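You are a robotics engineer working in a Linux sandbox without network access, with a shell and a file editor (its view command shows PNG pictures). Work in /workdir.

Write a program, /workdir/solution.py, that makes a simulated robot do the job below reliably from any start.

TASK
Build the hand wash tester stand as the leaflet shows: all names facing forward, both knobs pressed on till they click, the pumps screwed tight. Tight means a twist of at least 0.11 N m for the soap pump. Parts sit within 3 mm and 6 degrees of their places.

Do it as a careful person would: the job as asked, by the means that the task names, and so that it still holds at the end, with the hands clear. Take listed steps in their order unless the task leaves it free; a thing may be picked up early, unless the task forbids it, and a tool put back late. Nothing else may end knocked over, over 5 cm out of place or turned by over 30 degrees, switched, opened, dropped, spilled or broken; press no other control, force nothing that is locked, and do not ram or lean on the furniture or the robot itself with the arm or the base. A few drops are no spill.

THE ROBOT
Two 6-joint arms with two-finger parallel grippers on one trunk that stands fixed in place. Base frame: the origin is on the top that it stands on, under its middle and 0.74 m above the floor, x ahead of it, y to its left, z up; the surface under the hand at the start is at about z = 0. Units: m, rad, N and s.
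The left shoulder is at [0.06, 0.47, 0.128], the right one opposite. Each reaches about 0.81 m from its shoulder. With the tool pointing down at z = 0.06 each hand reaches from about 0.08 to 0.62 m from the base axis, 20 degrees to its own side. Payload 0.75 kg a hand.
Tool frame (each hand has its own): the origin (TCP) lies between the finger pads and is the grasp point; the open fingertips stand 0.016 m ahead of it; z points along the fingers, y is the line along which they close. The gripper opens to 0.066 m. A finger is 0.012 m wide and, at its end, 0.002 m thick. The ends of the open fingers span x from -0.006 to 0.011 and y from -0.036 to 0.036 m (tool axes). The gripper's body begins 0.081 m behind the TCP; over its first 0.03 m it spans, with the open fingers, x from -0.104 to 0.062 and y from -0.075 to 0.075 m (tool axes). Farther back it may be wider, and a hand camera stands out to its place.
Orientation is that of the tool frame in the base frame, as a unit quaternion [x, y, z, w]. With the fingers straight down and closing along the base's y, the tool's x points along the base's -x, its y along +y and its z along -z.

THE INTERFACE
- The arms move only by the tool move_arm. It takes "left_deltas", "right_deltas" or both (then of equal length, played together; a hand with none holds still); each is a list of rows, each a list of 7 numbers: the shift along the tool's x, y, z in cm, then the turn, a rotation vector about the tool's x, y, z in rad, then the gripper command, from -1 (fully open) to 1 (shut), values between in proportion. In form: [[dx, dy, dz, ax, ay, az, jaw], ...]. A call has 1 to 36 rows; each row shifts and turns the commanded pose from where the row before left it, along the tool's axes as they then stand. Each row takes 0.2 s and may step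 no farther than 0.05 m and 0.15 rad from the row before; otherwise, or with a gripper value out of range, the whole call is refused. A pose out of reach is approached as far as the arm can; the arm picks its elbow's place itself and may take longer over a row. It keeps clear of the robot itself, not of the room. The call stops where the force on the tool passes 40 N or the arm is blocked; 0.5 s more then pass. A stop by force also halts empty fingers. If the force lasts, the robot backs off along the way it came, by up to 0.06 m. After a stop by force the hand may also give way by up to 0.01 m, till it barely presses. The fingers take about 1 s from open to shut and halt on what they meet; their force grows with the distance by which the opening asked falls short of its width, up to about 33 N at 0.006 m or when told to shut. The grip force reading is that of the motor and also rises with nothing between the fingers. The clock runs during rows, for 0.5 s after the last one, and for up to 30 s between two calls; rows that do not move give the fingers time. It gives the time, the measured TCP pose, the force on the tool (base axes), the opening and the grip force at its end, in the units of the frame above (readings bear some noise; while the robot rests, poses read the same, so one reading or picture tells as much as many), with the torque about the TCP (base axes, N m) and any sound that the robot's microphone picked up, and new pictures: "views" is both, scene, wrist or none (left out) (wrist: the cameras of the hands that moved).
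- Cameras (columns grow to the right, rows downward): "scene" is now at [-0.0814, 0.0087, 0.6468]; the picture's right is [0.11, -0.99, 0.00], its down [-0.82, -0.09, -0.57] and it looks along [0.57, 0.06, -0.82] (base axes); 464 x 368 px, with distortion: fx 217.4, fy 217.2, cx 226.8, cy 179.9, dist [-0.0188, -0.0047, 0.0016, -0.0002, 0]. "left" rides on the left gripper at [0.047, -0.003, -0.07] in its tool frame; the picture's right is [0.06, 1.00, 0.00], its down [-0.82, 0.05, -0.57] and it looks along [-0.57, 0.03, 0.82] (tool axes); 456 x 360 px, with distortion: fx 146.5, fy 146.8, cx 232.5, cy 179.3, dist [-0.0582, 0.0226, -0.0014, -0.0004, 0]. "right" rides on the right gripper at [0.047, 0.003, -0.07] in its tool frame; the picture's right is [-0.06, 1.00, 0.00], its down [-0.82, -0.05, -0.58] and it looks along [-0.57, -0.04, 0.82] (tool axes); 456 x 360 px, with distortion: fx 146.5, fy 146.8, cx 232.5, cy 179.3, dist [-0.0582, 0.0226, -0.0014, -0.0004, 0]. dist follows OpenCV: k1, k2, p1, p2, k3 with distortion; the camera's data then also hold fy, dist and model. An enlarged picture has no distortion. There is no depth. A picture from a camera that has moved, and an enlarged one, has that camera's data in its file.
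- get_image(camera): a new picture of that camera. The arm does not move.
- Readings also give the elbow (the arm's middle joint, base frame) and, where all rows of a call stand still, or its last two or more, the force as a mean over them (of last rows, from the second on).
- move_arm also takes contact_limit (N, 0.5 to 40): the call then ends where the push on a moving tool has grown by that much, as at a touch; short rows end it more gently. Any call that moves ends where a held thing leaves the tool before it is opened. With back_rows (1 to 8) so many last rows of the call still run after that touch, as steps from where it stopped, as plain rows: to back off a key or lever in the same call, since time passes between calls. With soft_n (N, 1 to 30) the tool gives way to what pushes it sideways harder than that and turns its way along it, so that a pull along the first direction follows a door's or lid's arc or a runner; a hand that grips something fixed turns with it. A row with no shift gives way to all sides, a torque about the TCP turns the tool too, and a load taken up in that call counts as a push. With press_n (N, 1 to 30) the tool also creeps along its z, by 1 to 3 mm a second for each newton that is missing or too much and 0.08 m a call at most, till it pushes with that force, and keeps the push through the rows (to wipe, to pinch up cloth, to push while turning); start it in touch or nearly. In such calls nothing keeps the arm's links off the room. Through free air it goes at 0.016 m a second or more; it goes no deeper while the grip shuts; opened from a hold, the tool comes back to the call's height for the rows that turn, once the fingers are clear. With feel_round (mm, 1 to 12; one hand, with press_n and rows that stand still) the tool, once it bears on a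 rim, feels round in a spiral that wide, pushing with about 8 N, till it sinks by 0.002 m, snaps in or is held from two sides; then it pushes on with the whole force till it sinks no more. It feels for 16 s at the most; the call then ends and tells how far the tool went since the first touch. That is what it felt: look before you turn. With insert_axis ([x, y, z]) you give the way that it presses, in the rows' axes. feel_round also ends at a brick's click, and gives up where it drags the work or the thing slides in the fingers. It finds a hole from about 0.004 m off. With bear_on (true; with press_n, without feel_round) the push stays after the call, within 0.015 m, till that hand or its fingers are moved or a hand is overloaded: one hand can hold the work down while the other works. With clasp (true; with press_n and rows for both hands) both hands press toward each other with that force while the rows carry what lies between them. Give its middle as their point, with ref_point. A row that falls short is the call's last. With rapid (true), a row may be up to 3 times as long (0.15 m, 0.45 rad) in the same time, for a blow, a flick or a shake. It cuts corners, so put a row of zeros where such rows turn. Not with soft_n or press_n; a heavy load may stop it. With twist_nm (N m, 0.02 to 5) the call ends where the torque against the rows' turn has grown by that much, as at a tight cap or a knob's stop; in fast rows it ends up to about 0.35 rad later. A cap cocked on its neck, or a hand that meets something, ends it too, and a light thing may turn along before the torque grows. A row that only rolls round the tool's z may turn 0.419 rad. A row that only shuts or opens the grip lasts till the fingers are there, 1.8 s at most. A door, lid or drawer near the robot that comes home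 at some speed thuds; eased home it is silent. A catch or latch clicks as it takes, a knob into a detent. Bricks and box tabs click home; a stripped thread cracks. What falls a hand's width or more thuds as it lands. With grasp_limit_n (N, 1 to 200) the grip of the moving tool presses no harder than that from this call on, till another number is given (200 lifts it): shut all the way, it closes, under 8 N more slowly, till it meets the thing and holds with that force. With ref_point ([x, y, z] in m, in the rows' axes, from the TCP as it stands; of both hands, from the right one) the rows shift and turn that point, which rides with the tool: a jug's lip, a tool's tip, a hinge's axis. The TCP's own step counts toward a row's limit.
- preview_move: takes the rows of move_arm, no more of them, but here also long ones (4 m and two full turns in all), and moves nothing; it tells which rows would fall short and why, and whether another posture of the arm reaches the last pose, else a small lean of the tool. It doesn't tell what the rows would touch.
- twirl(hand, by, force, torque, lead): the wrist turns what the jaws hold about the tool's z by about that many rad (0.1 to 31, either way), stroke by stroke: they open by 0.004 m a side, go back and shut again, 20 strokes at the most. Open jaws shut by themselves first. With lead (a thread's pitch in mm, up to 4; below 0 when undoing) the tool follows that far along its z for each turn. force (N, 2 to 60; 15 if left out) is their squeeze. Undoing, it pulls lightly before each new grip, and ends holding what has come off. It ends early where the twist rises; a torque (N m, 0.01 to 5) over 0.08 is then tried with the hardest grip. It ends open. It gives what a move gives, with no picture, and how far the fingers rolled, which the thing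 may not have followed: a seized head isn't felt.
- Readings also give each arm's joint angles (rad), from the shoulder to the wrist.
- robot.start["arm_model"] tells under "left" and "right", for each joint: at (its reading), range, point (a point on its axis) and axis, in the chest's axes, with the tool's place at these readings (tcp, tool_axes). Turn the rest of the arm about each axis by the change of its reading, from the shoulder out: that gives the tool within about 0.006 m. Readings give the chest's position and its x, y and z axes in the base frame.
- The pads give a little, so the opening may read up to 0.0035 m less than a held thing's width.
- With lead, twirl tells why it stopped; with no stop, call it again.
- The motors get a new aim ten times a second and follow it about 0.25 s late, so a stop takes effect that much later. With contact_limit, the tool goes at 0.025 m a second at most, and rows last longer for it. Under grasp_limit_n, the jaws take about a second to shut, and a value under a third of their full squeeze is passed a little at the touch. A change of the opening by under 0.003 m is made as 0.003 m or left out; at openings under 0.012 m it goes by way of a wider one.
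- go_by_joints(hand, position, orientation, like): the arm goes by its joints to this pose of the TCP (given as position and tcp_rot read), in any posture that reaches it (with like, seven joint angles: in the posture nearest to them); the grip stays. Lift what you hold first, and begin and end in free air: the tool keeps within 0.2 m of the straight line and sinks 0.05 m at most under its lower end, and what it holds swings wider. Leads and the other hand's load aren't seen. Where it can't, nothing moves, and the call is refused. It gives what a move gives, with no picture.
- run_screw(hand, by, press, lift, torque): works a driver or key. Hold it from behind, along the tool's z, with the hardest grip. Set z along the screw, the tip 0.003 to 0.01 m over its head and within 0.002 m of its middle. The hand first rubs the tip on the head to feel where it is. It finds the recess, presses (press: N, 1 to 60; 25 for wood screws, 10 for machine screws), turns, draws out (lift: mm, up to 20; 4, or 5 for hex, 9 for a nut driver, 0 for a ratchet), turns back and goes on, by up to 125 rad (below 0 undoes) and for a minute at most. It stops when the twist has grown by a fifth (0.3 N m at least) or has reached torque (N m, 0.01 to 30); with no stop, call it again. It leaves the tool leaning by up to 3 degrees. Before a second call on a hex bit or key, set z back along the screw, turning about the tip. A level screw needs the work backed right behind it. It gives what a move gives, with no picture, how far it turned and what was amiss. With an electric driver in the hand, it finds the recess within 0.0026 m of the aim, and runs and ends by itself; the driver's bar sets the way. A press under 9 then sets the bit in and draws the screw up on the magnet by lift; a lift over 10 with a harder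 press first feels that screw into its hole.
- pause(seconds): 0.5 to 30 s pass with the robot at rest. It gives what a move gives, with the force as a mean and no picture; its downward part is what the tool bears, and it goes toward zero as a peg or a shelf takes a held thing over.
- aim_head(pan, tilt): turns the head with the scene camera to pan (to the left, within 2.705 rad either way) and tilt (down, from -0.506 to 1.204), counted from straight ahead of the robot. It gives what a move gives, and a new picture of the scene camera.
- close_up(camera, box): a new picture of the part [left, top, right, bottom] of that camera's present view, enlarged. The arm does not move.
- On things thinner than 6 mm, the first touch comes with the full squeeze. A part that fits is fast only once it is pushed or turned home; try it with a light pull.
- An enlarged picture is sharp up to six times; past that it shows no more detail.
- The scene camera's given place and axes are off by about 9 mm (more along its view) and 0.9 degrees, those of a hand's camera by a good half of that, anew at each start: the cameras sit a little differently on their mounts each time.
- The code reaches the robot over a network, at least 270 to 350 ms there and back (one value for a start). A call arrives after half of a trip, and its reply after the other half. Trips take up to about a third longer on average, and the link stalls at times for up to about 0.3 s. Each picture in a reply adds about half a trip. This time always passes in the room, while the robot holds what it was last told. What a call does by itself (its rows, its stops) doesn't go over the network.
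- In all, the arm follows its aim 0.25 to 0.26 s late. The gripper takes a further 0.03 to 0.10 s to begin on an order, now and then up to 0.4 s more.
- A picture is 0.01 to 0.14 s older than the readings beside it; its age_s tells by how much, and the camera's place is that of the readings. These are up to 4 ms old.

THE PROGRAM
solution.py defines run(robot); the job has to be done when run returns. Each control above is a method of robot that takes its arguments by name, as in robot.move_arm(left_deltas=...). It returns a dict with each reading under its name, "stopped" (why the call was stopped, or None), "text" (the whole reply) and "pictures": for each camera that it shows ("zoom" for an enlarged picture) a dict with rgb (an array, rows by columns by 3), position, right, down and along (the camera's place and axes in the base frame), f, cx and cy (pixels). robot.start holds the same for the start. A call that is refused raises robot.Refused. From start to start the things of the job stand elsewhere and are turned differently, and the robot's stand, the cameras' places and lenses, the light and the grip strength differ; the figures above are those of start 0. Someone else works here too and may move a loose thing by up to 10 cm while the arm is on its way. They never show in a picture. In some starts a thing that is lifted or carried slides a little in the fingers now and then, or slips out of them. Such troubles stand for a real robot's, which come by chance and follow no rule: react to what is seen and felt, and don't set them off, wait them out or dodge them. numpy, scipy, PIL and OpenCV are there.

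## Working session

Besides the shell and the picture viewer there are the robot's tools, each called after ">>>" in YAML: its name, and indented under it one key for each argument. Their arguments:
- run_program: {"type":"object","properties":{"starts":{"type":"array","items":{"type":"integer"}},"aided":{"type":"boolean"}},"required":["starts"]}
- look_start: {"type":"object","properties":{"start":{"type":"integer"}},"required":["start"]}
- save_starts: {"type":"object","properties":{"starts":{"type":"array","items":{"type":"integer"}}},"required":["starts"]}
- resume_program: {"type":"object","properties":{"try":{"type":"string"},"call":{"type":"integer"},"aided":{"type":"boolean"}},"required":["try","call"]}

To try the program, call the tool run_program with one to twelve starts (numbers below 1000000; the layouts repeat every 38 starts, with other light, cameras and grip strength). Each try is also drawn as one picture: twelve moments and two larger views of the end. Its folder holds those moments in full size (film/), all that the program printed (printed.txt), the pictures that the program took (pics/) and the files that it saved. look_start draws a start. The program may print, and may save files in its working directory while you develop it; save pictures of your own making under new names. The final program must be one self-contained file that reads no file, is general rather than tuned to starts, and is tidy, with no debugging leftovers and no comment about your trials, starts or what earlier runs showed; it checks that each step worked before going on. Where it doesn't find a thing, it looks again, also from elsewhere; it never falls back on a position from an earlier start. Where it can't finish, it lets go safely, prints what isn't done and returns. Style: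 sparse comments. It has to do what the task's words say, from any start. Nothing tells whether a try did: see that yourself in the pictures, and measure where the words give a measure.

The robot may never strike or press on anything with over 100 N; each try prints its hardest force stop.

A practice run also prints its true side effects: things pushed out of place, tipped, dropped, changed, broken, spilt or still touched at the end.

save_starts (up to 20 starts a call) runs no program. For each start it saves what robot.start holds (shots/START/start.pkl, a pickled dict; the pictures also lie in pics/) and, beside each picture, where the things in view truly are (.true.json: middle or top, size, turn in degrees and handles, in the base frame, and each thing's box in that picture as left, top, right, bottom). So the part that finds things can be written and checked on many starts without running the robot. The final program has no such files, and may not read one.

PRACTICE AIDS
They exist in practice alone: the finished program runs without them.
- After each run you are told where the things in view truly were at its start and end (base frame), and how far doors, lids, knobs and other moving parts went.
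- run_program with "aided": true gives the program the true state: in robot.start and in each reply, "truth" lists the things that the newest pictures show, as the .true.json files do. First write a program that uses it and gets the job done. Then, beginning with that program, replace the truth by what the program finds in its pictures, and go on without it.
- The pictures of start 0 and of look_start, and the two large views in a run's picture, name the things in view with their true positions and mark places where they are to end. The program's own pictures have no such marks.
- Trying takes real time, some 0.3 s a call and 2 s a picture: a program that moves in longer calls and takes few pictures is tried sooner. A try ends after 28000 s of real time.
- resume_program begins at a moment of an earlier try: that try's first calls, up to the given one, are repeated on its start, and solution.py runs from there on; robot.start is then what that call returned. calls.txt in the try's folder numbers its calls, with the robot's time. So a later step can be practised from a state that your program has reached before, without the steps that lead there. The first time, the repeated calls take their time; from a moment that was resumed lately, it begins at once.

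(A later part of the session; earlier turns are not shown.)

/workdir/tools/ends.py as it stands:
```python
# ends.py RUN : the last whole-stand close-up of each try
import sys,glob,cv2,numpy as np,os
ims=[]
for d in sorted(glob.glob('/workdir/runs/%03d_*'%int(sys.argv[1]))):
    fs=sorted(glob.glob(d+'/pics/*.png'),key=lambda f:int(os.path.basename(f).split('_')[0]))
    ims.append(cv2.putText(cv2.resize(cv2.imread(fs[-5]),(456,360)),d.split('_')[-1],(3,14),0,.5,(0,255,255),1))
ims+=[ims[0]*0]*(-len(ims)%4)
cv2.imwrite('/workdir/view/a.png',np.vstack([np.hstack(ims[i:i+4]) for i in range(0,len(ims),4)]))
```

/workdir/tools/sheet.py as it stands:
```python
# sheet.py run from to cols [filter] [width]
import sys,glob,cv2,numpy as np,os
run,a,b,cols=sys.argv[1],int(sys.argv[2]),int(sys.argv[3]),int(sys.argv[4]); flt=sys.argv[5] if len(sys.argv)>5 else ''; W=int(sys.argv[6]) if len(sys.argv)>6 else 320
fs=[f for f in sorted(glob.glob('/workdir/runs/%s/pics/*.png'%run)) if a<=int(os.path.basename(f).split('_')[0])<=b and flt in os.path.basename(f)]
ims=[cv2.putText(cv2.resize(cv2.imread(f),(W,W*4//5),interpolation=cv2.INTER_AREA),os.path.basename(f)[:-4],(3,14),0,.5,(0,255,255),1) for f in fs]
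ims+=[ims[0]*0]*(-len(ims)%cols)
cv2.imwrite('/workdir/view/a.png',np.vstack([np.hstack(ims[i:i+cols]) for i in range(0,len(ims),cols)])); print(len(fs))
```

>>> run_program:
  starts: [304,305,306,307,308,310,311,312,313,315]

```text
start 304: the program ran to its end; ended at 1817 s after 687 calls; force stops 0; side effects: none; picture: runs/041_start304/film.png
truly, at the start (base frame, m): tester base middle [0.21, 0.047, 0.048], turned -39.0 degrees; pink tester bottle middle [0.321, 0.244, 0.047], turned 25.0 degrees; pink scent tile middle [0.396, 0.367, 0.015], turned -166.0 degrees; yellow tester bottle middle [0.581, 0.317, 0.047], turned -138.0 degrees; yellow scent tile middle [0.234, 0.342, 0.015], turned 30.0 degrees; green tester bottle middle [0.452, 0.2, 0.047], turned 164.0 degrees; green scent tile middle [0.134, 0.22, 0.015], turned 32.0 degrees; purple tester bottle middle [0.142, 0.334, 0.047], turned -85.0 degrees; purple scent tile middle [0.434, 0.419, 0.015], turned -169.0 degrees; locking bar middle [0.439, -0.004, 0.015], turned -89.0 degrees; soap pump middle [0.575, -0.312, 0.019], turned -131.0 degrees; soap pump middle [0.305, -0.21, 0.019], turned 129.0 degrees; soap pump middle [0.196, -0.242, 0.019], turned 21.0 degrees; soap pump middle [0.349, -0.301, 0.062], turned -19.0 degrees; locking knob middle [0.415, -0.392, 0.009], turned 114.0 degrees; locking knob middle [0.298, -0.38, 0.009], turned -149.0 degrees
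truly, at the end (base frame, m): tester base middle [0.212, 0.055, 0.048], turned -38.0 degrees; pink tester bottle middle [0.151, 0.123, 0.055], turned -39.0 degrees; pink scent tile middle [0.12, 0.084, 0.031], turned -38.0 degrees; yellow tester bottle middle [0.198, 0.086, 0.055], turned -38.0 degrees; yellow scent tile middle [0.167, 0.046, 0.031], turned -38.0 degrees; green tester bottle middle [0.245, 0.049, 0.055], turned -39.0 degrees; green scent tile middle [0.214, 0.008, 0.031], turned -38.0 degrees; purple tester bottle middle [0.293, 0.012, 0.055], turned -39.0 degrees; purple scent tile middle [0.261, -0.028, 0.031], turned -38.0 degrees; locking bar middle [0.222, 0.068, 0.082], turned -38.0 degrees; soap pump middle [0.242, 0.045, 0.077], turned -42.0 degrees; soap pump middle [0.195, 0.082, 0.077], turned -40.0 degrees; soap pump middle [0.289, 0.007, 0.077], turned -38.0 degrees; soap pump middle [0.148, 0.119, 0.077], turned -42.0 degrees; locking knob middle [0.115, 0.152, 0.095], turned 32.0 degrees; locking knob middle [0.329, -0.017, 0.095], turned -128.0 degrees
pump: no hand can move the pump
pump: no hand can move the pump
pump: no hand can move the pump
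pump: no hand can move the pump
The stand is built.

start 305: the program ran to its end; ended at 1953 s after 723 calls; force stops 0; side effects: none; picture: runs/041_start305/film.png
truly, at the start (base frame, m): tester base middle [0.317, 0.016, 0.048], turned -87.0 degrees; pink tester bottle middle [0.466, 0.414, 0.047], turned -84.0 degrees; pink scent tile middle [0.052, 0.13, 0.015], turned 67.0 degrees; yellow tester bottle middle [0.203, 0.33, 0.047], turned -114.0 degrees; yellow scent tile middle [0.224, 0.246, 0.015], turned 79.0 degrees; green tester bottle middle [0.545, 0.322, 0.047], turned -157.0 degrees; green scent tile middle [0.087, 0.064, 0.015], turned -34.0 degrees; purple tester bottle middle [0.289, 0.235, 0.047], turned 165.0 degrees; purple scent tile middle [0.27, 0.401, 0.015], turned 68.0 degrees; locking bar middle [0.424, 0.015, 0.015], turned -88.0 degrees; soap pump middle [0.118, -0.04, 0.019], turned 124.0 degrees; soap pump middle [0.215, -0.311, 0.019], turned 134.0 degrees; soap pump middle [0.305, -0.273, 0.019], turned -57.0 degrees; soap pump middle [0.501, -0.339, 0.019], turned -29.0 degrees; locking knob middle [0.301, -0.37, 0.009], turned -61.0 degrees; locking knob middle [0.218, 0.012, 0.009], turned 152.0 degrees
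truly, at the end (base frame, m): tester base middle [0.315, 0.016, 0.048], turned -87.0 degrees; pink tester bottle middle [0.327, 0.107, 0.055], turned -87.0 degrees; pink scent tile middle [0.275, 0.104, 0.031], turned -87.0 degrees; yellow tester bottle middle [0.33, 0.047, 0.055], turned -87.0 degrees; yellow scent tile middle [0.279, 0.044, 0.031], turned -87.0 degrees; green tester bottle middle [0.333, -0.013, 0.055], turned -88.0 degrees; green scent tile middle [0.282, -0.016, 0.031], turned -87.0 degrees; purple tester bottle middle [0.336, -0.073, 0.055], turned -88.0 degrees; purple scent tile middle [0.285, -0.076, 0.031], turned -87.0 degrees; locking bar middle [0.33, 0.017, 0.082], turned -87.0 degrees; soap pump middle [0.33, -0.073, 0.077], turned -89.0 degrees; soap pump middle [0.321, 0.107, 0.077], turned -88.0 degrees; soap pump middle [0.327, -0.013, 0.077], turned -90.0 degrees; soap pump middle [0.324, 0.047, 0.077], turned -84.0 degrees; locking knob middle [0.338, -0.118, 0.095], turned 135.0 degrees; locking knob middle [0.324, 0.153, 0.095], turned -129.0 degrees
pump: the pump needs another grasp
The stand is built.

start 306: the program ran to its end; ended at 1966 s after 716 calls; force stops 0; side effects: none; picture: runs/041_start306/film.png
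truly, at the start (base frame, m): tester base middle [0.303, -0.005, 0.048], turned -90.0 degrees; pink tester bottle middle [0.142, 0.061, 0.047], turned 80.0 degrees; pink scent tile middle [0.183, -0.005, 0.015], turned -11.0 degrees; yellow tester bottle middle [0.354, 0.257, 0.047], turned 158.0 degrees; yellow scent tile middle [0.398, 0.363, 0.015], turned 171.0 degrees; green tester bottle middle [0.629, 0.278, 0.047], turned 131.0 degrees; green scent tile middle [0.407, -0.084, 0.015], turned -90.0 degrees; purple tester bottle middle [0.201, 0.188, 0.047], turned -43.0 degrees; purple scent tile middle [0.42, 0.221, 0.015], turned 105.0 degrees; locking bar middle [0.464, 0.009, 0.015], turned -88.0 degrees; soap pump middle [0.453, -0.197, 0.019], turned 3.0 degrees; soap pump middle [0.132, -0.102, 0.019], turned 82.0 degrees; soap pump middle [0.273, -0.25, 0.019], turned -116.0 degrees; soap pump middle [0.133, -0.283, 0.019], turned 96.0 degrees; locking knob middle [0.22, -0.168, 0.009], turned 105.0 degrees; locking knob middle [0.339, -0.368, 0.009], turned -95.0 degrees
truly, at the end (base frame, m): tester base middle [0.299, -0.003, 0.048], turned -89.0 degrees; pink tester bottle middle [0.313, 0.088, 0.055], turned -89.0 degrees; pink scent tile middle [0.262, 0.087, 0.031], turned -89.0 degrees; yellow tester bottle middle [0.314, 0.028, 0.055], turned -89.0 degrees; yellow scent tile middle [0.263, 0.027, 0.031], turned -89.0 degrees; green tester bottle middle [0.316, -0.032, 0.055], turned -90.0 degrees; green scent tile middle [0.265, -0.034, 0.031], turned -89.0 degrees; purple tester bottle middle [0.317, -0.092, 0.055], turned -90.0 degrees; purple scent tile middle [0.266, -0.094, 0.031], turned -89.0 degrees; locking bar middle [0.315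, -0.002, 0.082], turned -88.0 degrees; soap pump middle [0.309, 0.027, 0.077], turned -86.0 degrees; soap pump middle [0.312, -0.092, 0.077], turned -88.0 degrees; soap pump middle [0.308, 0.088, 0.077], turned -89.0 degrees; soap pump middle [0.31, -0.032, 0.077], turned -89.0 degrees; locking knob middle [0.312, 0.134, 0.095], turned -134.0 degrees; locking knob middle [0.318, -0.138, 0.095], turned -48.0 degrees
The stand is built.

start 307: the program ran to its end; ended at 2378 s after 872 calls; force stops 0; side effects: none; picture: runs/041_start307/film.png
truly, at the start (base frame, m): tester base middle [0.325, 0.008, 0.048], turned -95.0 degrees; pink tester bottle middle [0.15, 0.099, 0.047], turned -78.0 degrees; pink scent tile middle [0.469, 0.32, 0.015], turned 16.0 degrees; yellow tester bottle middle [0.427, 0.207, 0.047], turned 176.0 degrees; yellow scent tile middle [0.552, 0.34, 0.015], turned 78.0 degrees; green tester bottle middle [0.125, 0.201, 0.047], turned 75.0 degrees; green scent tile middle [0.312, 0.195, 0.015], turned 179.0 degrees; purple tester bottle middle [0.25, 0.411, 0.047], turned 8.0 degrees; purple scent tile middle [0.334, 0.395, 0.015], turned -50.0 degrees; locking bar middle [0.457, -0.012, 0.015], turned -83.0 degrees; soap pump middle [0.258, -0.365, 0.019], turned 52.0 degrees; soap pump middle [0.193, -0.302, 0.019], turned -83.0 degrees; soap pump middle [0.195, -0.024, 0.019], turned 142.0 degrees; soap pump middle [0.455, -0.365, 0.019], turned 13.0 degrees; locking knob middle [0.275, -0.178, 0.009], turned -59.0 degrees; locking knob middle [0.221, -0.17, 0.009], turned 21.0 degrees
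truly, at the end (base frame, m): tester base middle [0.322, 0.009, 0.048], turned -95.0 degrees; pink tester bottle middle [0.347, 0.097, 0.055], turned -96.0 degrees; pink scent tile middle [0.296, 0.102, 0.031], turned -95.0 degrees; yellow tester bottle middle [0.341, 0.037, 0.055], turned -95.0 degrees; yellow scent tile middle [0.29, 0.042, 0.031], turned -96.0 degrees; green tester bottle middle [0.335, -0.023, 0.055], turned -96.0 degrees; green scent tile middle [0.285, -0.018, 0.031], turned -95.0 degrees; purple tester bottle middle [0.33, -0.082, 0.055], turned -96.0 degrees; purple scent tile middle [0.279, -0.078, 0.031], turned -96.0 degrees; locking bar middle [0.338, 0.007, 0.082], turned -95.0 degrees; soap pump middle [0.336, 0.038, 0.077], turned -96.0 degrees; soap pump middle [0.33, -0.022, 0.077], turned -95.0 degrees; soap pump middle [0.324, -0.082, 0.077], turned -96.0 degrees; soap pump middle [0.341, 0.097, 0.077], turned -94.0 degrees; locking knob middle [0.325, -0.128, 0.095], turned -60.0 degrees; locking knob middle [0.351, 0.143, 0.095], turned 56.0 degrees
base: the hands' pictures of the base don't agree
yellow bottle: stopped in row 8 (left hand): the held thing left the tool; the commanded pose is now the measured one
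yellow tile: the yellow tile has slid in the fingers
The stand is built.

start 308: the program ran to its end; ended at 2227 s after 821 calls; force stops 0; side effects: none; picture: runs/041_start308/film.png
truly, at the start (base frame, m): tester base middle [0.319, 0.011, 0.048], turned -86.0 degrees; pink tester bottle middle [0.506, 0.274, 0.047], turned -123.0 degrees; pink scent tile middle [0.277, 0.234, 0.015], turned -164.0 degrees; yellow tester bottle middle [0.583, 0.388, 0.047], turned 126.0 degrees; yellow scent tile middle [0.134, 0.235, 0.015], turned -175.0 degrees; green tester bottle middle [0.358, 0.386, 0.047], turned -39.0 degrees; green scent tile middle [0.131, 0.134, 0.015], turned -101.0 degrees; purple tester bottle middle [0.395, 0.225, 0.047], turned -23.0 degrees; purple scent tile middle [0.115, 0.024, 0.015], turned 142.0 degrees; locking bar middle [0.447, -0.029, 0.015], turned -86.0 degrees; soap pump middle [0.453, -0.367, 0.019], turned 77.0 degrees; soap pump middle [0.217, -0.097, 0.019], turned -55.0 degrees; soap pump middle [0.229, -0.252, 0.019], turned -143.0 degrees; soap pump middle [0.385, -0.38, 0.019], turned -143.0 degrees; locking knob middle [0.202, 0.046, 0.009], turned 50.0 degrees; locking knob middle [0.189, -0.194, 0.009], turned 79.0 degrees
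truly, at the end (base frame, m): tester base middle [0.319, 0.011, 0.048], turned -86.0 degrees; pink tester bottle middle [0.329, 0.103, 0.055], turned -87.0 degrees; pink scent tile middle [0.278, 0.099, 0.031], turned -86.0 degrees; yellow tester bottle middle [0.333, 0.042, 0.055], turned -87.0 degrees; yellow scent tile middle [0.282, 0.039, 0.031], turned -86.0 degrees; green tester bottle middle [0.337, -0.018, 0.055], turned -87.0 degrees; green scent tile middle [0.286, -0.021, 0.031], turned -86.0 degrees; purple tester bottle middle [0.34, -0.077, 0.055], turned -87.0 degrees; purple scent tile middle [0.289, -0.081, 0.031], turned -86.0 degrees; locking bar middle [0.335, 0.012, 0.082], turned -86.0 degrees; soap pump middle [0.335, -0.078, 0.077], turned -87.0 degrees; soap pump middle [0.327, 0.042, 0.077], turned -85.0 degrees; soap pump middle [0.323, 0.102, 0.077], turned -83.0 degrees; soap pump middle [0.331, -0.018, 0.077], turned -87.0 degrees; locking knob middle [0.326, 0.148, 0.095], turned -153.0 degrees; locking knob middle [0.343, -0.123, 0.095], turned -64.0 degrees
The stand is built.

start 310: the program ran to its end; ended at 2111 s after 744 calls; force stops 0; side effects: none; picture: runs/041_start310/film.png
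truly, at the start (base frame, m): tester base middle [0.324, -0.025, 0.048], turned -95.0 degrees; pink tester bottle middle [0.193, 0.285, 0.047], turned -134.0 degrees; pink scent tile middle [0.115, 0.037, 0.015], turned -166.0 degrees; yellow tester bottle middle [0.261, 0.323, 0.047], turned 177.0 degrees; yellow scent tile middle [0.041, 0.163, 0.015], turned -91.0 degrees; green tester bottle middle [0.309, 0.215, 0.047], turned 9.0 degrees; green scent tile middle [0.449, 0.269, 0.015], turned 137.0 degrees; purple tester bottle middle [0.353, 0.289, 0.047], turned -154.0 degrees; purple scent tile middle [0.411, 0.377, 0.015], turned -126.0 degrees; locking bar middle [0.446, -0.023, 0.015], turned -98.0 degrees; soap pump middle [0.224, 0.037, 0.019], turned -46.0 degrees; soap pump middle [0.466, -0.254, 0.019], turned 114.0 degrees; soap pump middle [0.215, -0.272, 0.019], turned -98.0 degrees; soap pump middle [0.321, -0.29, 0.019], turned -58.0 degrees; locking knob middle [0.483, -0.413, 0.009], turned 104.0 degrees; locking knob middle [0.145, -0.024, 0.009], turned -171.0 degrees
truly, at the end (base frame, m): tester base middle [0.321, -0.026, 0.048], turned -96.0 degrees; pink tester bottle middle [0.346, 0.061, 0.055], turned -96.0 degrees; pink scent tile middle [0.295, 0.066, 0.031], turned -96.0 degrees; yellow tester bottle middle [0.34, 0.002, 0.055], turned -96.0 degrees; yellow scent tile middle [0.29, 0.007, 0.031], turned -96.0 degrees; green tester bottle middle [0.334, -0.058, 0.055], turned -96.0 degrees; green scent tile middle [0.283, -0.053, 0.031], turned -96.0 degrees; purple tester bottle middle [0.328, -0.118, 0.055], turned -96.0 degrees; purple scent tile middle [0.277, -0.112, 0.031], turned -96.0 degrees; locking bar middle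 [0.337, -0.028, 0.082], turned -96.0 degrees; soap pump middle [0.323, -0.117, 0.077], turned -99.0 degrees; soap pump middle [0.341, 0.062, 0.077], turned -95.0 degrees; soap pump middle [0.329, -0.058, 0.077], turned -93.0 degrees; soap pump middle [0.334, 0.003, 0.077], turned -95.0 degrees; locking knob middle [0.323, -0.163, 0.095], turned -81.0 degrees; locking knob middle [0.351, 0.107, 0.095], turned 169.0 degrees
The stand is built.

start 311: the program ran to its end; ended at 2006 s after 728 calls; force stops 0; side effects: none; picture: runs/041_start311/film.png
truly, at the start (base frame, m): tester base middle [0.31, 0.041, 0.048], turned -93.0 degrees; pink tester bottle middle [0.09, 0.251, 0.047], turned -42.0 degrees; pink scent tile middle [0.223, 0.404, 0.015], turned -110.0 degrees; yellow tester bottle middle [0.343, 0.274, 0.047], turned -128.0 degrees; yellow scent tile middle [0.302, 0.426, 0.015], turned 25.0 degrees; green tester bottle middle [0.596, 0.323, 0.047], turned 80.0 degrees; green scent tile middle [0.477, 0.306, 0.015], turned 16.0 degrees; purple tester bottle middle [0.438, 0.219, 0.047], turned 78.0 degrees; purple scent tile middle [0.145, 0.091, 0.015], turned -53.0 degrees; locking bar middle [0.435, -0.01, 0.015], turned -88.0 degrees; soap pump middle [0.278, -0.421, 0.019], turned 51.0 degrees; soap pump middle [0.317, -0.195, 0.014], turned 112.0 degrees; soap pump middle [0.145, -0.254, 0.019], turned -60.0 degrees; soap pump middle [0.464, -0.371, 0.019], turned 73.0 degrees; locking knob middle [0.617, -0.249, 0.009], turned -77.0 degrees; locking knob middle [0.153, -0.086, 0.009], turned -17.0 degrees
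truly, at the end (base frame, m): tester base middle [0.306, 0.042, 0.048], turned -93.0 degrees; pink tester bottle middle [0.327, 0.131, 0.055], turned -93.0 degrees; pink scent tile middle [0.276, 0.134, 0.031], turned -93.0 degrees; yellow tester bottle middle [0.323, 0.071, 0.055], turned -94.0 degrees; yellow scent tile middle [0.273, 0.074, 0.031], turned -93.0 degrees; green tester bottle middle [0.321, 0.011, 0.055], turned -94.0 degrees; green scent tile middle [0.27, 0.013, 0.031], turned -93.0 degrees; purple tester bottle middle [0.317, -0.049, 0.055], turned -94.0 degrees; purple scent tile middle [0.267, -0.047, 0.031], turned -93.0 degrees; locking bar middle [0.322, 0.041, 0.082], turned -93.0 degrees; soap pump middle [0.321, 0.131, 0.077], turned -92.0 degrees; soap pump middle [0.315, 0.011, 0.077], turned -93.0 degrees; soap pump middle [0.312, -0.049, 0.077], turned -93.0 degrees; soap pump middle [0.318, 0.071, 0.077], turned -91.0 degrees; locking knob middle [0.315, -0.095, 0.095], turned 115.0 degrees; locking knob middle [0.329, 0.177, 0.095], turned -49.0 degrees
The stand is built.

start 312: the program ran to its end; ended at 2308 s after 838 calls; force stops 0; side effects: none; picture: runs/041_start312/film.png
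truly, at the start (base frame, m): tester base middle [0.318, -0.022, 0.048], turned -83.0 degrees; pink tester bottle middle [0.323, 0.197, 0.047], turned -48.0 degrees; pink scent tile middle [0.554, 0.323, 0.015], turned -43.0 degrees; yellow tester bottle middle [0.415, 0.236, 0.047], turned 151.0 degrees; yellow scent tile middle [0.194, 0.058, 0.015], turned 104.0 degrees; green tester bottle middle [0.157, 0.175, 0.047], turned 98.0 degrees; green scent tile middle [0.173, -0.073, 0.015], turned 144.0 degrees; purple tester bottle middle [0.291, 0.409, 0.047], turned 163.0 degrees; purple scent tile middle [0.179, -0.002, 0.015], turned -142.0 degrees; locking bar middle [0.435, -0.005, 0.015], turned -90.0 degrees; soap pump middle [0.162, -0.244, 0.019], turned -17.0 degrees; soap pump middle [0.572, -0.313, 0.019], turned -154.0 degrees; soap pump middle [0.271, -0.389, 0.019], turned 169.0 degrees; soap pump middle [0.406, -0.376, 0.019], turned 38.0 degrees; locking knob middle [0.207, -0.132, 0.009], turned 73.0 degrees; locking knob middle [0.24, -0.289, 0.009], turned 93.0 degrees
truly, at the end (base frame, m): tester base middle [0.315, -0.021, 0.048], turned -83.0 degrees; pink tester bottle middle [0.321, 0.07, 0.055], turned -84.0 degrees; pink scent tile middle [0.27, 0.064, 0.031], turned -83.0 degrees; yellow tester bottle middle [0.328, 0.011, 0.055], turned -83.0 degrees; yellow scent tile middle [0.277, 0.005, 0.031], turned -83.0 degrees; green tester bottle middle [0.335, -0.049, 0.055], turned -83.0 degrees; green scent tile middle [0.285, -0.055, 0.031], turned -83.0 degrees; purple tester bottle middle [0.342, -0.109, 0.055], turned -83.0 degrees; purple scent tile middle [0.292, -0.114, 0.031], turned -83.0 degrees; locking bar middle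 [0.331, -0.019, 0.082], turned -83.0 degrees; soap pump middle [0.315, 0.07, 0.077], turned -85.0 degrees; soap pump middle [0.336, -0.109, 0.077], turned -86.0 degrees; soap pump middle [0.329, -0.049, 0.077], turned -83.0 degrees; soap pump middle [0.322, 0.01, 0.077], turned -85.0 degrees; locking knob middle [0.348, -0.154, 0.095], turned -27.0 degrees; locking knob middle [0.315, 0.116, 0.095], turned -138.0 degrees
pump: the pump needs another grasp
The stand is built.

start 313: the program ran to its end; ended at 2252 s after 842 calls; force stops 0; side effects: none; picture: runs/041_start313/film.png
truly, at the start (base frame, m): tester base middle [0.241, 0.015, 0.048], turned 175.0 degrees; pink tester bottle middle [0.506, 0.394, 0.047], turned -93.0 degrees; pink scent tile middle [0.246, 0.355, 0.015], turned 159.0 degrees; yellow tester bottle middle [0.359, 0.204, 0.047], turned -15.0 degrees; yellow scent tile middle [0.523, 0.264, 0.015], turned 40.0 degrees; green tester bottle middle [0.284, 0.218, 0.047], turned -94.0 degrees; green scent tile middle [0.176, 0.15, 0.015], turned 1.0 degrees; purple tester bottle middle [0.158, 0.355, 0.047], turned -55.0 degrees; purple scent tile middle [0.265, 0.119, 0.015], turned 75.0 degrees; locking bar middle [0.453, 0.002, 0.015], turned -91.0 degrees; soap pump middle [0.153, -0.274, 0.019], turned 80.0 degrees; soap pump middle [0.47, -0.198, 0.019], turned 107.0 degrees; soap pump middle [0.215, -0.126, 0.019], turned -51.0 degrees; soap pump middle [0.519, -0.294, 0.019], turned 45.0 degrees; locking knob middle [0.265, -0.084, 0.009], turned 125.0 degrees; locking knob middle [0.105, -0.132, 0.009], turned 12.0 degrees
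truly, at the end (base frame, m): tester base middle [0.241, 0.015, 0.048], turned 175.0 degrees; pink tester bottle middle [0.329, -0.01, 0.055], turned 174.0 degrees; pink scent tile middle [0.334, 0.041, 0.031], turned 175.0 degrees; yellow tester bottle middle [0.269, -0.004, 0.055], turned 174.0 degrees; yellow scent tile middle [0.274, 0.047, 0.031], turned 175.0 degrees; green tester bottle middle [0.209, 0.002, 0.055], turned 174.0 degrees; green scent tile middle [0.215, 0.052, 0.031], turned 175.0 degrees; purple tester bottle middle [0.15, 0.008, 0.055], turned 174.0 degrees; purple scent tile middle [0.155, 0.058, 0.031], turned 175.0 degrees; locking bar middle [0.239, 0.0, 0.082], turned 175.0 degrees; soap pump middle [0.329, -0.004, 0.077], turned 176.0 degrees; soap pump middle [0.27, 0.002, 0.077], turned 176.0 degrees; soap pump middle [0.15, 0.013, 0.077], turned 179.0 degrees; soap pump middle [0.209, 0.008, 0.077], turned 177.0 degrees; locking knob middle [0.375, -0.014, 0.095], turned 180.0 degrees; locking knob middle [0.104, 0.012, 0.095], turned 7.0 degrees
pump: the pump has slid in the fingers
The stand is built.

start 315: the program ran to its end; ended at 2262 s after 859 calls; force stops 0; side effects: none; picture: runs/041_start315/film.png
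truly, at the start (base frame, m): tester base middle [0.325, -0.007, 0.048], turned -93.0 degrees; pink tester bottle middle [0.536, 0.299, 0.047], turned 50.0 degrees; pink scent tile middle [0.23, -0.001, 0.015], turned -167.0 degrees; yellow tester bottle middle [0.392, 0.21, 0.047], turned -173.0 degrees; yellow scent tile middle [0.206, 0.215, 0.015], turned 90.0 degrees; green tester bottle middle [0.269, 0.196, 0.047], turned 33.0 degrees; green scent tile middle [0.436, 0.322, 0.015], turned -130.0 degrees; purple tester bottle middle [0.483, 0.395, 0.047], turned -62.0 degrees; purple scent tile middle [0.1, 0.241, 0.015], turned -121.0 degrees; locking bar middle [0.437, -0.005, 0.015], turned -90.0 degrees; soap pump middle [0.486, -0.239, 0.019], turned -81.0 degrees; soap pump middle [0.276, -0.311, 0.019], turned 126.0 degrees; soap pump middle [0.12, -0.022, 0.019], turned 75.0 degrees; soap pump middle [0.194, -0.269, 0.019], turned 123.0 degrees; locking knob middle [0.224, 0.119, 0.009], turned 51.0 degrees; locking knob middle [0.456, -0.362, 0.009], turned -41.0 degrees
truly, at the end (base frame, m): tester base middle [0.319, -0.008, 0.048], turned -92.0 degrees; pink tester bottle middle [0.338, 0.081, 0.055], turned -92.0 degrees; pink scent tile middle [0.287, 0.083, 0.031], turned -92.0 degrees; yellow tester bottle middle [0.336, 0.022, 0.055], turned -92.0 degrees; yellow scent tile middle [0.286, 0.023, 0.031], turned -92.0 degrees; green tester bottle middle [0.334, -0.038, 0.055], turned -92.0 degrees; green scent tile middle [0.283, -0.036, 0.031], turned -92.0 degrees; purple tester bottle middle [0.332, -0.098, 0.055], turned -92.0 degrees; purple scent tile middle [0.282, -0.096, 0.031], turned -92.0 degrees; locking bar middle [0.335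, -0.008, 0.082], turned -92.0 degrees; soap pump middle [0.33, 0.022, 0.077], turned -95.0 degrees; soap pump middle [0.329, -0.038, 0.077], turned -90.0 degrees; soap pump middle [0.327, -0.098, 0.077], turned -89.0 degrees; soap pump middle [0.332, 0.081, 0.077], turned -89.0 degrees; locking knob middle [0.339, 0.128, 0.095], turned -145.0 degrees; locking knob middle [0.331, -0.144, 0.095], turned 30.0 degrees
The stand is built.
```

```bash
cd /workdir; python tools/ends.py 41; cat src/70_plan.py
```

```text
# ---------------------------------------------------------------- choosing grasps

WIDE, NARROW = 0.014, 0.008  # how much wider than a thing the fingers open
PAST_NOZZLE = 0.024  # a pump that is let go may swing round, and its nozzle must not catch on a finger


def way_out(kind, pose):
    """The lift that frees a thing from where it rests."""
    return pose[:3, 2] * kind.hover if pose[2, 2] > 0.9 else 0.04 * Z


def usable(thing, grasps):
    """The grasps in which the hand touches the thing with its pads alone."""
    solids, good = [(solid, np.eye(4)) for solid in thing.shape.solids], np.zeros(len(grasps), bool)
    for width in np.unique(thing.kind.widths[thing.kind.widths < OPEN]):
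        chosen = thing.kind.width(grasps) == width
        hands = inv(grasps[chosen]) @ shift(np.outer([0, -0.01, -0.025], Z))[:, None]
        good[chosen] = clearance(place_balls(hands, hand_balls(width + 0.004)), solids, 0.002, floor=False).min(0) > 0
    return grasps[good]


def merits(room, arm, thing, poses, grasps, slack=NARROW):
    """How good each grasp is for taking or leaving the thing at each pose; -inf where it can't be done."""
    kind = thing.kind
    grace = (len(grasps) == 1) + min(thing.failures / 4, 1.5)  # for a grasp that is chosen already, or hard to find
    least_gap, least_leeway = 0.001 - 0.002 * grace, 0.06 - 0.05 * min(grace, 1.2)
    tools = poses[:, None] @ inv(grasps)
    merit = np.full(tools.shape[:2], -np.inf)
    level = np.abs(tools[..., 2, 1]) < (0.2 if kind.sides and not thing.crooked else 0.55)
    for width in np.unique(kind.widths):
        chosen = level & (tools[..., 2, 2] < -0.1) & (kind.width(grasps) == width)
        if not chosen.any():
            continue
        _, first, copies = np.unique(tools[chosen].round(4).reshape(-1, 16) + 0.0, True, True, axis=0)
        tool, lift = tools[chosen][first], way_out(kind, poses[0])
        q = arm.solve(np.array([tool @ shift(-f * kind.standoff * Z) for f in (0, 0.25, 0.55, 1)]
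                               + [shift(f * lift) @ tool for f in (0.5, 1)]))
        leeway = np.minimum(arm.leeway(q).min(0), 0.9 - np.abs(q - q[0]).max((0, 2)))
        gap, reached = np.full(len(tool), -1.0), leeway > least_leeway
        if reached.any():
            balls = arm.balls(q[:, reached], width + slack) * [1, 1, 1, 1.15]
            gap[reached] = clearance(balls, room.obstacles(thing), 0.012).min(0)
        worth = (np.log(np.maximum(gap, 3e-4) / 0.012) + 0.5 * np.log(np.clip(leeway, 1e-3, 0.35) / 0.35)
                 - 0.7 * between(tool[:, :3, 2], -Z) ** 2 - 3 * np.abs(tool[:, 2, 1]) - 0.1 * np.abs(q[0, :, 3])
                 - 0.3 * (tool @ arm.mount)[:, 2, 2] - 0.5 * (width < 0.015) + 1000 * np.minimum(gap, 0))
        merit[chosen] = np.where(gap > least_gap, worth, -np.inf)[copies.ravel()]
    hold = kind.hold(grasps)
    held = (grasps @ shift(kind.holds[hold]))[:, :3, 3]
    if kind is PUMP:  # its tube should be in view
        merit -= 4 * np.maximum(0.7 - between(grasps[:, :3, 2], arm.mount[:3, 3] - held), 0)
    return merit - 300 * (held[:, 2] - kind.depth) - 2.5 * (hold > 0)


def widest(room, arm, thing, pose, grasp, most):
    """The most slack that the fingers have room for in a grasp, or 0."""
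    return max((slack for slack in np.linspace(NARROW, most, 4)
                if merits(room, arm, thing, pose[None], grasp[None], slack) > -np.inf), default=0)


def best_carry(room, thing, takes, poses):
    """For each pose the best way to bring the thing there: (merit, arm, grasp)."""
    best = [(-np.inf, None, None)] * len(poses)
    for arm, (grasps, taking) in takes.items():
        if len(grasps):
            total = merits(room, arm, thing, poses, grasps) + taking
            best = [max(old, (row.max(), arm, grasps[row.argmax()]), key=lambda way: way[0])
                    for old, row in zip(best, total)]
    return best


def feasible(room, thing, poses):
    """For each arm the grasps that work at any of the poses, and their merits. Failures shuffle their order."""
    grasps, ways, rng = usable(thing, thing.kind.grasps), {}, np.random.default_rng(thing.failures)
    for arm in room.arms:
        merit = merits(room, arm, thing, poses, grasps).max(0) + rng.normal(0, 0.2 * max(thing.failures - 1, 0), len(grasps))
        ways[arm] = grasps[merit > -np.inf], merit[merit > -np.inf]
    return ways


def firm(kind, ways):
    """Only the grasps that serve to put a thing in its place."""
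    return {arm: [column[(kind.hold(way[0]) == 0) & (np.abs(way[0][:, 1, 2]) < 0.7)] for column in way]
            for arm, way in ways.items()}


def free_spots(room, thing):
    """Places to set a thing down, those first that both arms reach well."""
    points, radius = table_grid(0.02), min(thing.kind.radius, 0.055)
    balls = np.append(points + 0.02 * Z, np.full((len(points), 1), 0.7 * radius if thing.kind is BOTTLE else radius), 1)
    gaps = clearance(balls[:, None], room.obstacles(thing), floor=False)
    reach = np.max([norm(points - arm.shoulder, axis=1) for arm in room.arms], 0)
    spots = []
    for k in np.argsort(np.maximum(reach, 0.55) - 3 * gaps):
        if gaps[k] > 0.015 and points[k, 0] > 0.09 and all(norm(points[k] - other) > 0.05 for other in spots):
            spots.append(points[k])
    return spots[:20]


def staging_poses(room, thing, spot, rest):
    poses = shift(spot) @ spin(Z, circle(12)) @ rest
    free = clearance(place_balls(poses, thing.kind.balls), room.obstacles(thing), floor=False) > 0.004
    return poses[free & (carry(rest, thing.shape.corners)[:, 2].min() > -0.004)]


def plan_detour(room, thing, takes, goals):
    """Where to set a thing down so that it can be taken anew and brought to its place: (arm, grasp, pose)."""
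    kind, spots, options = thing.kind, free_spots(room, thing), []
    toppled = kind is BOTTLE and thing.rest[2, 2] < 0.9
    if toppled and spots:  # it has to stand up first
        goals = shift(spots[0]) @ spin(Z, circle(12))
    wants = firm(kind, feasible(room, thing, goals))
    rests = kind.rests[:1 if kind in (BOTTLE, PUMP) and not toppled else 2]
    rests = {tuple((rest @ face)[2, :3].round(3)): kind.resting(rest @ face) for rest in rests for face in kind.faces}
    for spot in spots:
        for rest in rests.values():
            poses = staging_poses(room, thing, spot, rest)
            there = best_carry(room, thing, takes, poses) if len(poses) else []
            if any(arm for _, arm, _ in there):
                upright = (10 if toppled else 2) * rest[2, :3] @ goals[0, 2, :3]
                options += [(merit + max(onward[0], -30) + upright, arm, grasp, pose) for (merit, arm, grasp), onward, pose
                            in zip(there, best_carry(room, thing, wants, poses), poses) if arm]
        if sum(option[0] > -7 for option in options) > 8:
            break
    if not options:
        raise Failed(f"no hand can move the {thing.name}")
    note("detour", max(o[0] for o in options), len(options))
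    return max(options, key=lambda option: option[0])[1:]


def free_seats(room, thing):
    """The poses on the base that the thing may end in."""
    kind = thing.kind
    if kind.sides:
        return thing.seat @ (kind.faces if kind is BAR else inv(kind.faces[[np.argmax(thing.evidence)]]))
    taken = [other.seat[0, 3] for other in room.all(kind) if other.placed]
    xs = [x for x in (POST_X if kind is KNOB else POCKET_X) if not np.isclose(x * MM, taken).any()]
    height = THREAD_TOP if kind is PUMP else BAR_Z + BAR_THICKNESS
    return np.concatenate([seat(x, ROW_Y, height) @ spin(Z, circle(24)) for x in xs])


def plan(room, thing, takes, direct=True):
    """The next carry: (arm, grasp, seat, None), or (arm, grasp, None, a pose on the table) if it needs a new grasp."""
    seats = free_seats(room, thing)
    goals = room.base.pose @ seats
    carries = best_carry(room, thing, firm(thing.kind, takes), goals)
    ways = [(merit + 15 * norm(goal[:3, 3] - arm.shoulder) * (thing.kind is PUMP), arm, grasp, seat, None)
            for (merit, arm, grasp), goal, seat in zip(carries, goals, seats) if arm]
    if ways and direct and thing.front_known:
        return max(ways, key=lambda way: way[0])[1:]
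    arm, grasp, pose = plan_detour(room, thing, takes, goals)
    return arm, grasp, None, pose
```

View /workdir/view/a.png

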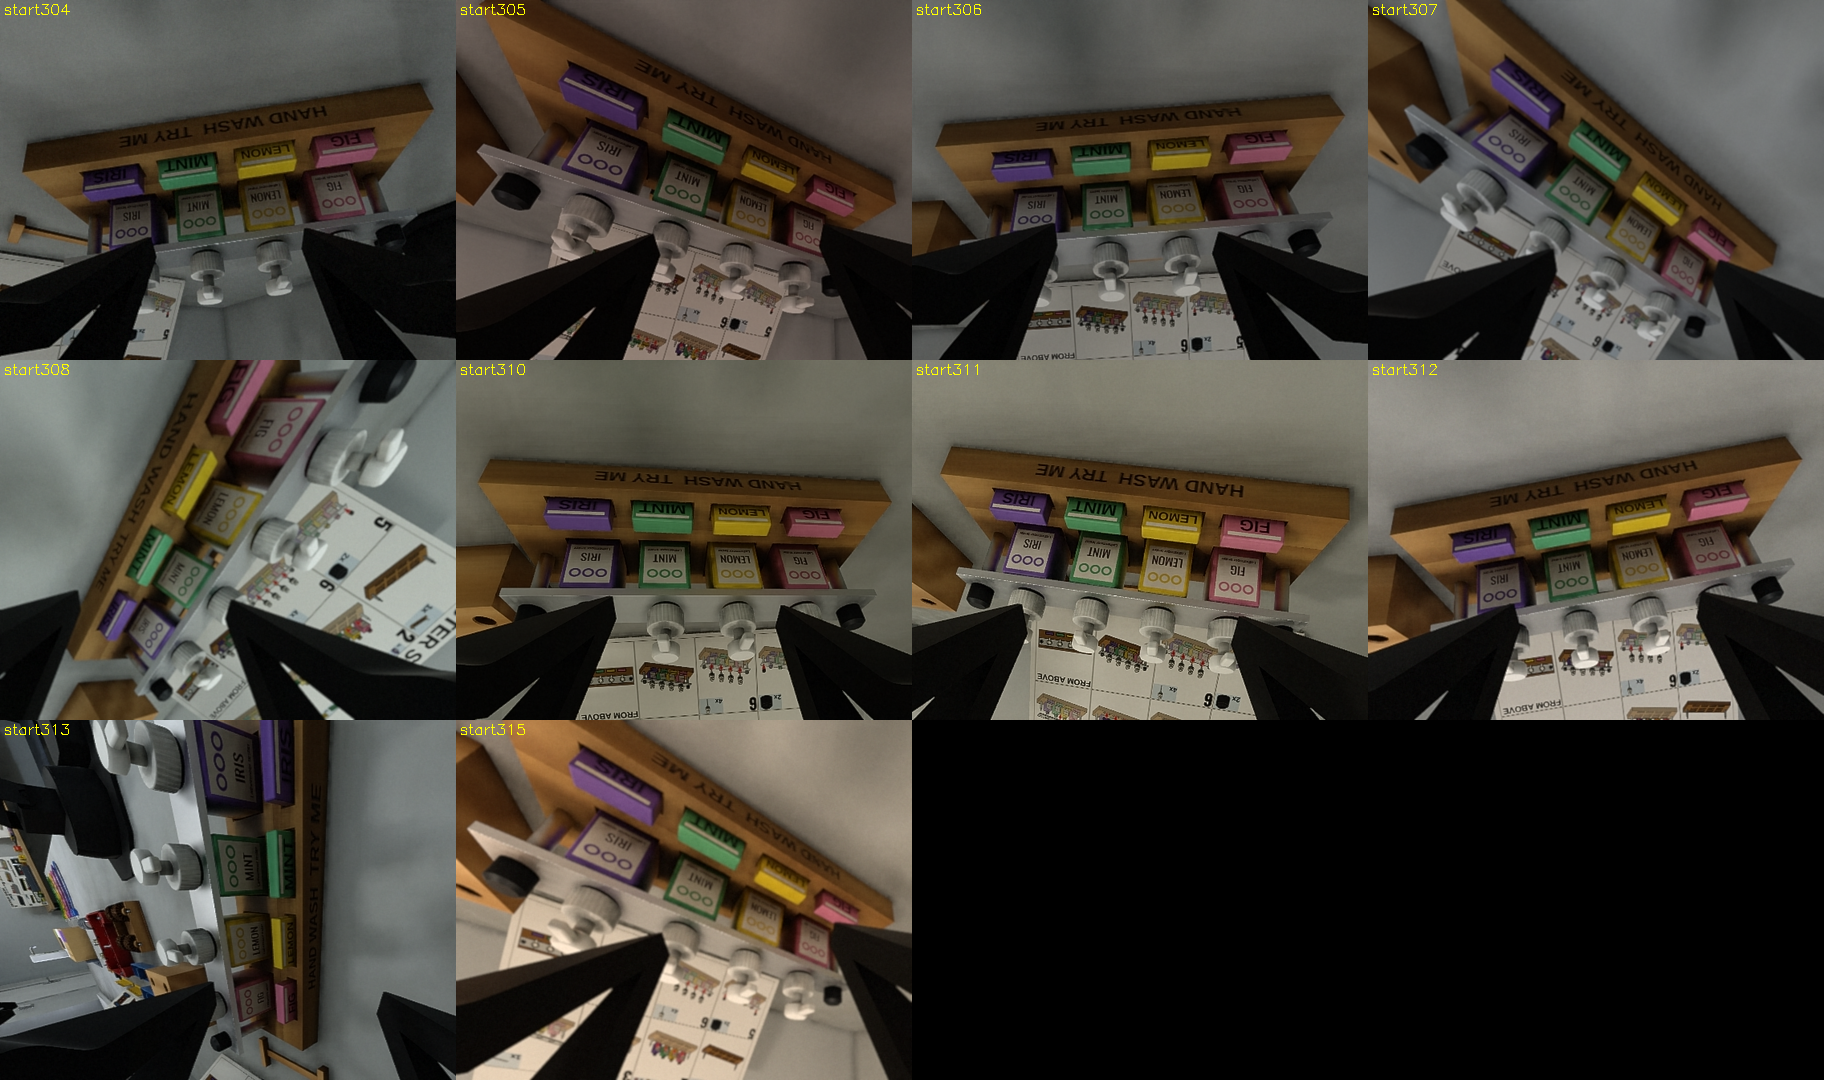

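```bash
cd /workdir; python tools/sheet.py 041_start304 440 660 5 scene 380; cp view/a.png view/b.png; python tools/sheet.py 041_start307 225 300 8 "" 230
```

```text
9
26
```

View /workdir/view/b.png

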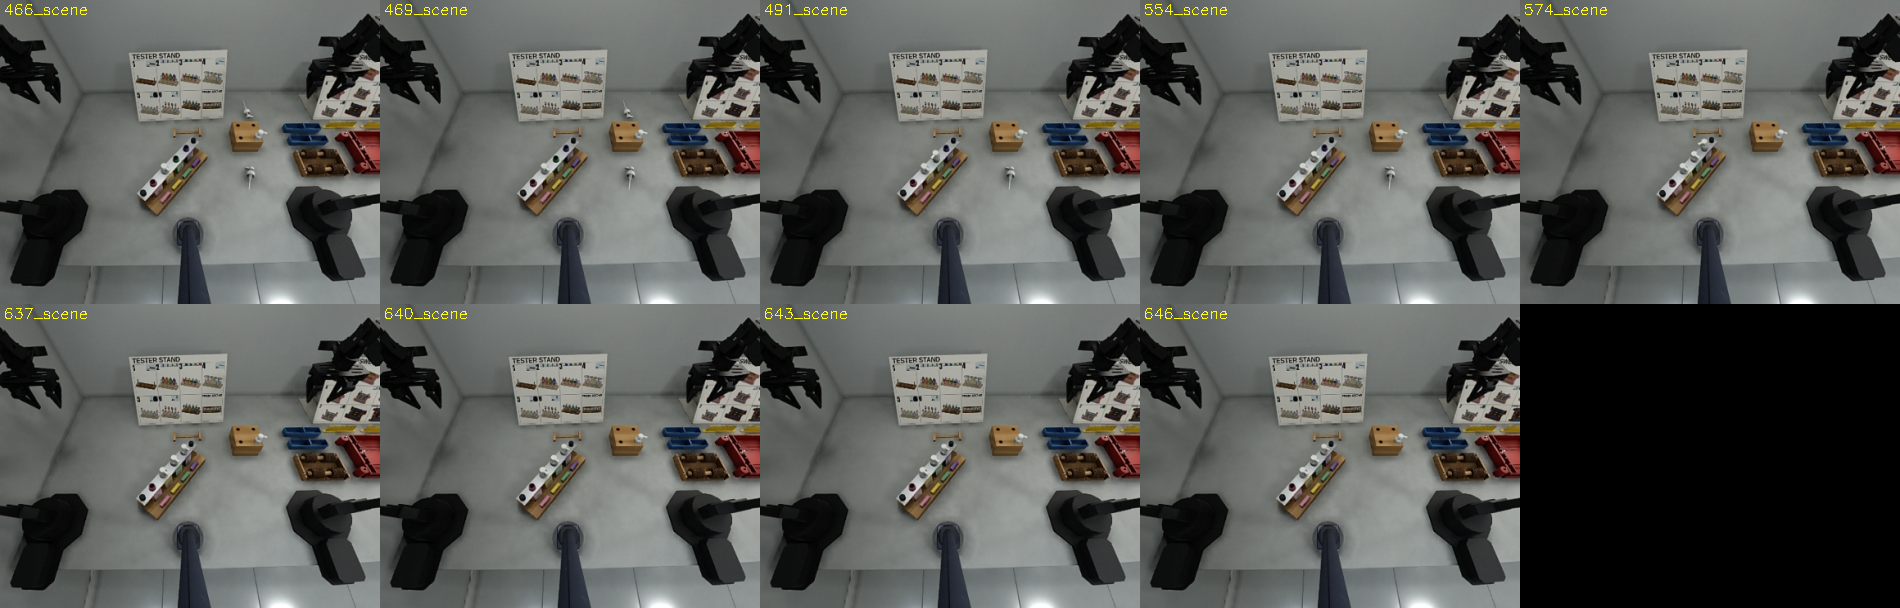

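View /workdir/view/a.png

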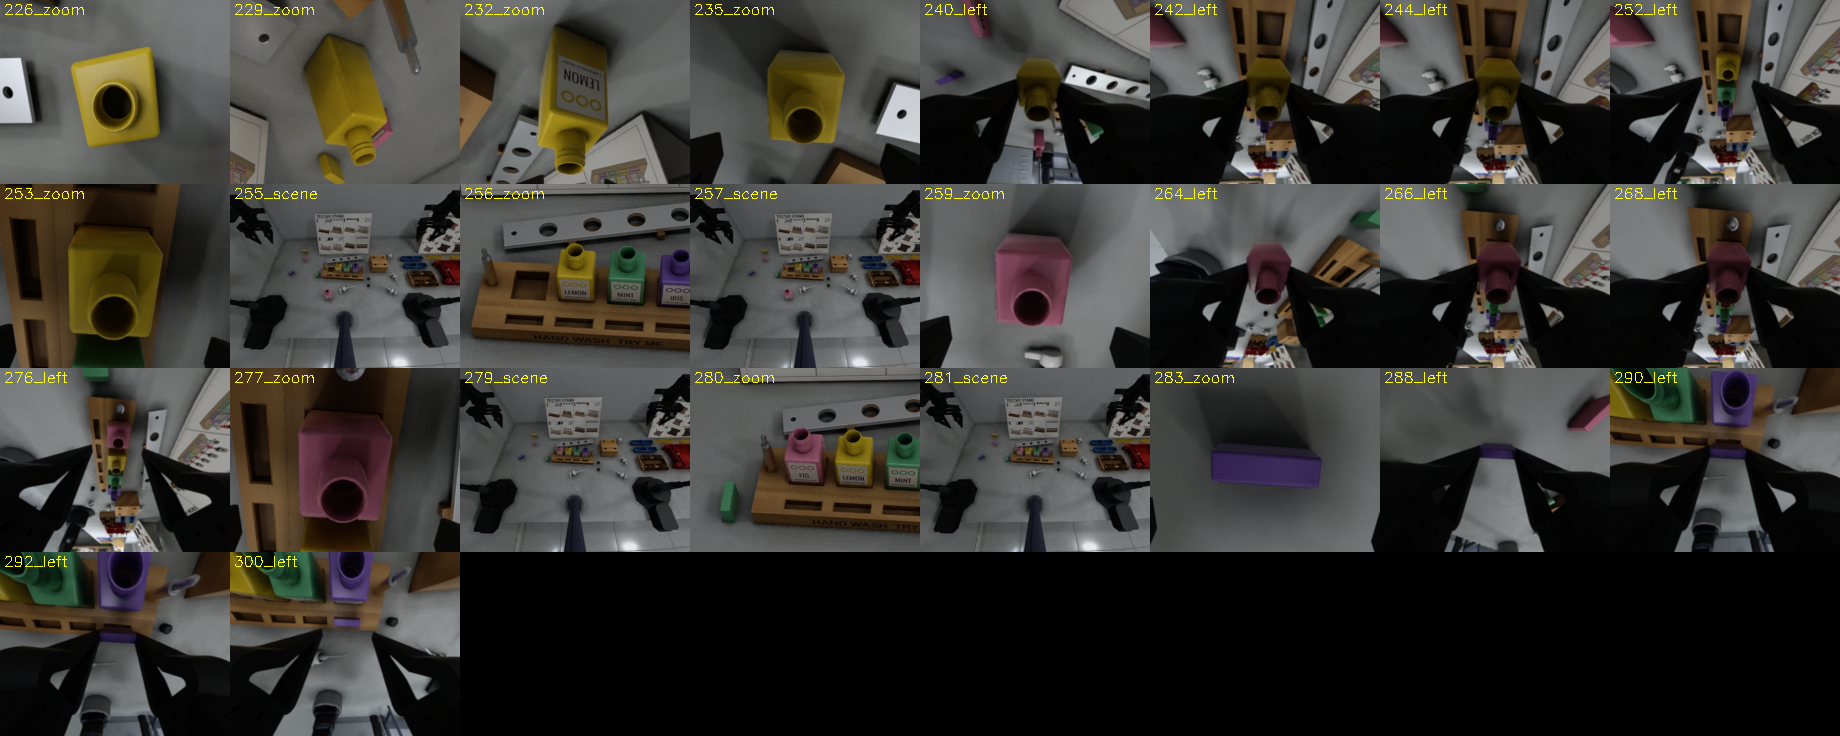

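```bash
cd /workdir && cat tools/plan_test.py; python tools/sheet.py 041_start304 646 680 6 "" 300; sed -n '/def holder_shape/,/^def /p;/def pump_shape/,/^def /p' src/10_shapes.py; grep -n "HOLDER_TOP =\|HOLDER_TOP," src/*.py
```

```text
exec(open('/workdir/tools/cp.py').read())
def from_truth(st):
    room=Room(Dummy); room.unseen=[]
    d=json.load(open('/workdir/shots/%d/pics/000_scene.true.json'%st)); d=d if isinstance(d,list) else d['things']
    for t in room.things:
        c=[x for x in d if x['name'].split()[-1]==t.name.split()[-1] and (t.tone not in COLOURS or t.tone in x['name']) and x['centre'][1]>-.46]
        if t.kind is LEAFLET: t.pose=shift(.52*X); continue
        if t.kind is BAR_REST: continue
        if t.kind is HOLDER:
            v=View(pickle.load(open('/workdir/shots/%d/start.pkl'%st,'rb'))['pictures']['scene'])
            o=[o for o in candidates(room,[v],t) if -.4<o[1][1,3]<-.15]
            if o: t.pose=max(o,key=lambda o:o[0])[1]; print('holder',t.pose[:2,3],end=' ')
            continue
        if not c: print('(no %s)'%t.name,end=' '); continue
        x=c[0]; d.remove(x); yaw=x['yaw']*DEG
        if t.kind is PUMP and x['centre'][2]>.04: t.pose=shift((*x['centre'][:2],HOLDER_TOP*MM)); t.crooked=True; t.nozzle=yaw; continue
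        if t.kind is PUMP: yaw+=45*DEG; t.nozzle=np.pi/2
        t.pose=shift((*x['centre'][:2],0))@spin(Z,yaw)@t.rest; t.evidence[0]=2
    return room
if __name__=='__main__':
 for st in map(int,sys.argv[1:]):
  print(st,end=': '); room=from_truth(st); t0=time.time()
  for kind in (BOTTLE,TILE,BAR,KNOB,PUMP):
   for i in range(16):
    todo=[t for t in room.all(kind) if not t.placed and t.pose is not None and t.failures<2]
    if not todo: break
    t=min(todo,key=lambda t:(t.failures,-norm(t.middle-carry(room.base.pose,t.seat[:3,3])) if kind.sides else 0))
    try: arm,g,seat_,pose=plan(room,t,feasible(room,t,t.pose[None]))
    except Failed as f: print('FAIL',t.name,t.middle,end=' | '); t.failures+=1; continue
    if pose is None: pose=room.base.pose@seat_; t.seat=seat_; t.placed=True
    else: print('DETOUR',t.name,end=' | '); pass
    m=[merits(room,arm,t,p[None],g[None])[0,0] for p in (t.pose,pose)]
    if min(m)<-3.5: print(t.name,np.round(m,1),end=' | ')
    t.pose=pose; t.crooked=False
    if t.placed and kind is PUMP: t.nozzle=0; t.seat=shift(t.seat[:3,3]-.008*Z); t.pose=room.base.pose@t.seat
  print('LEFT',[t.name for t in room.things[4:] if not t.placed],'%.0fs'%(time.time()-t0),flush=True)
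8
def pump_shape(nozzle=None):
    """A pump from its collar's lower rim, with the nozzle turned by so many rad from the front."""
    shape = Shape(1.8).drum(15, 0, 17, radius=0.8).ring(0 * Z, 12, -1, -1)
    shape.drum(4.5, 17, 29, rims=()).drum(11, 29, 41.3, radius=2.4)
    shape.drum(5.5, -13, 0, rims=()).drum(2.2, -22, -13, 5.5, rims=())
    shape.join(Shape(4).drum(2, -62.5, -22, rims=()).drum(0.9, -66, -62.5, 2, rims=(-1,), sides=False), np.eye(4))
    if nozzle is not None:
        shape.join(Shape(1.5).box((-4, -26, 33.5), (4, -9, 40.5), 1.5), spin(Z, nozzle))
    return shape


def holder_shape():
def holder_shape():
    return Shape(4).box((-55.5, -55.5, 0), (55.5, 55.5, HOLDER_TOP))


def leaflet_shape():
src/10_shapes.py:134:SHOULDER, NECK_TOP, BAR_THICKNESS, REST_TOP, HOLDER_TOP = 70, 94, 7, 12, 73.5
```

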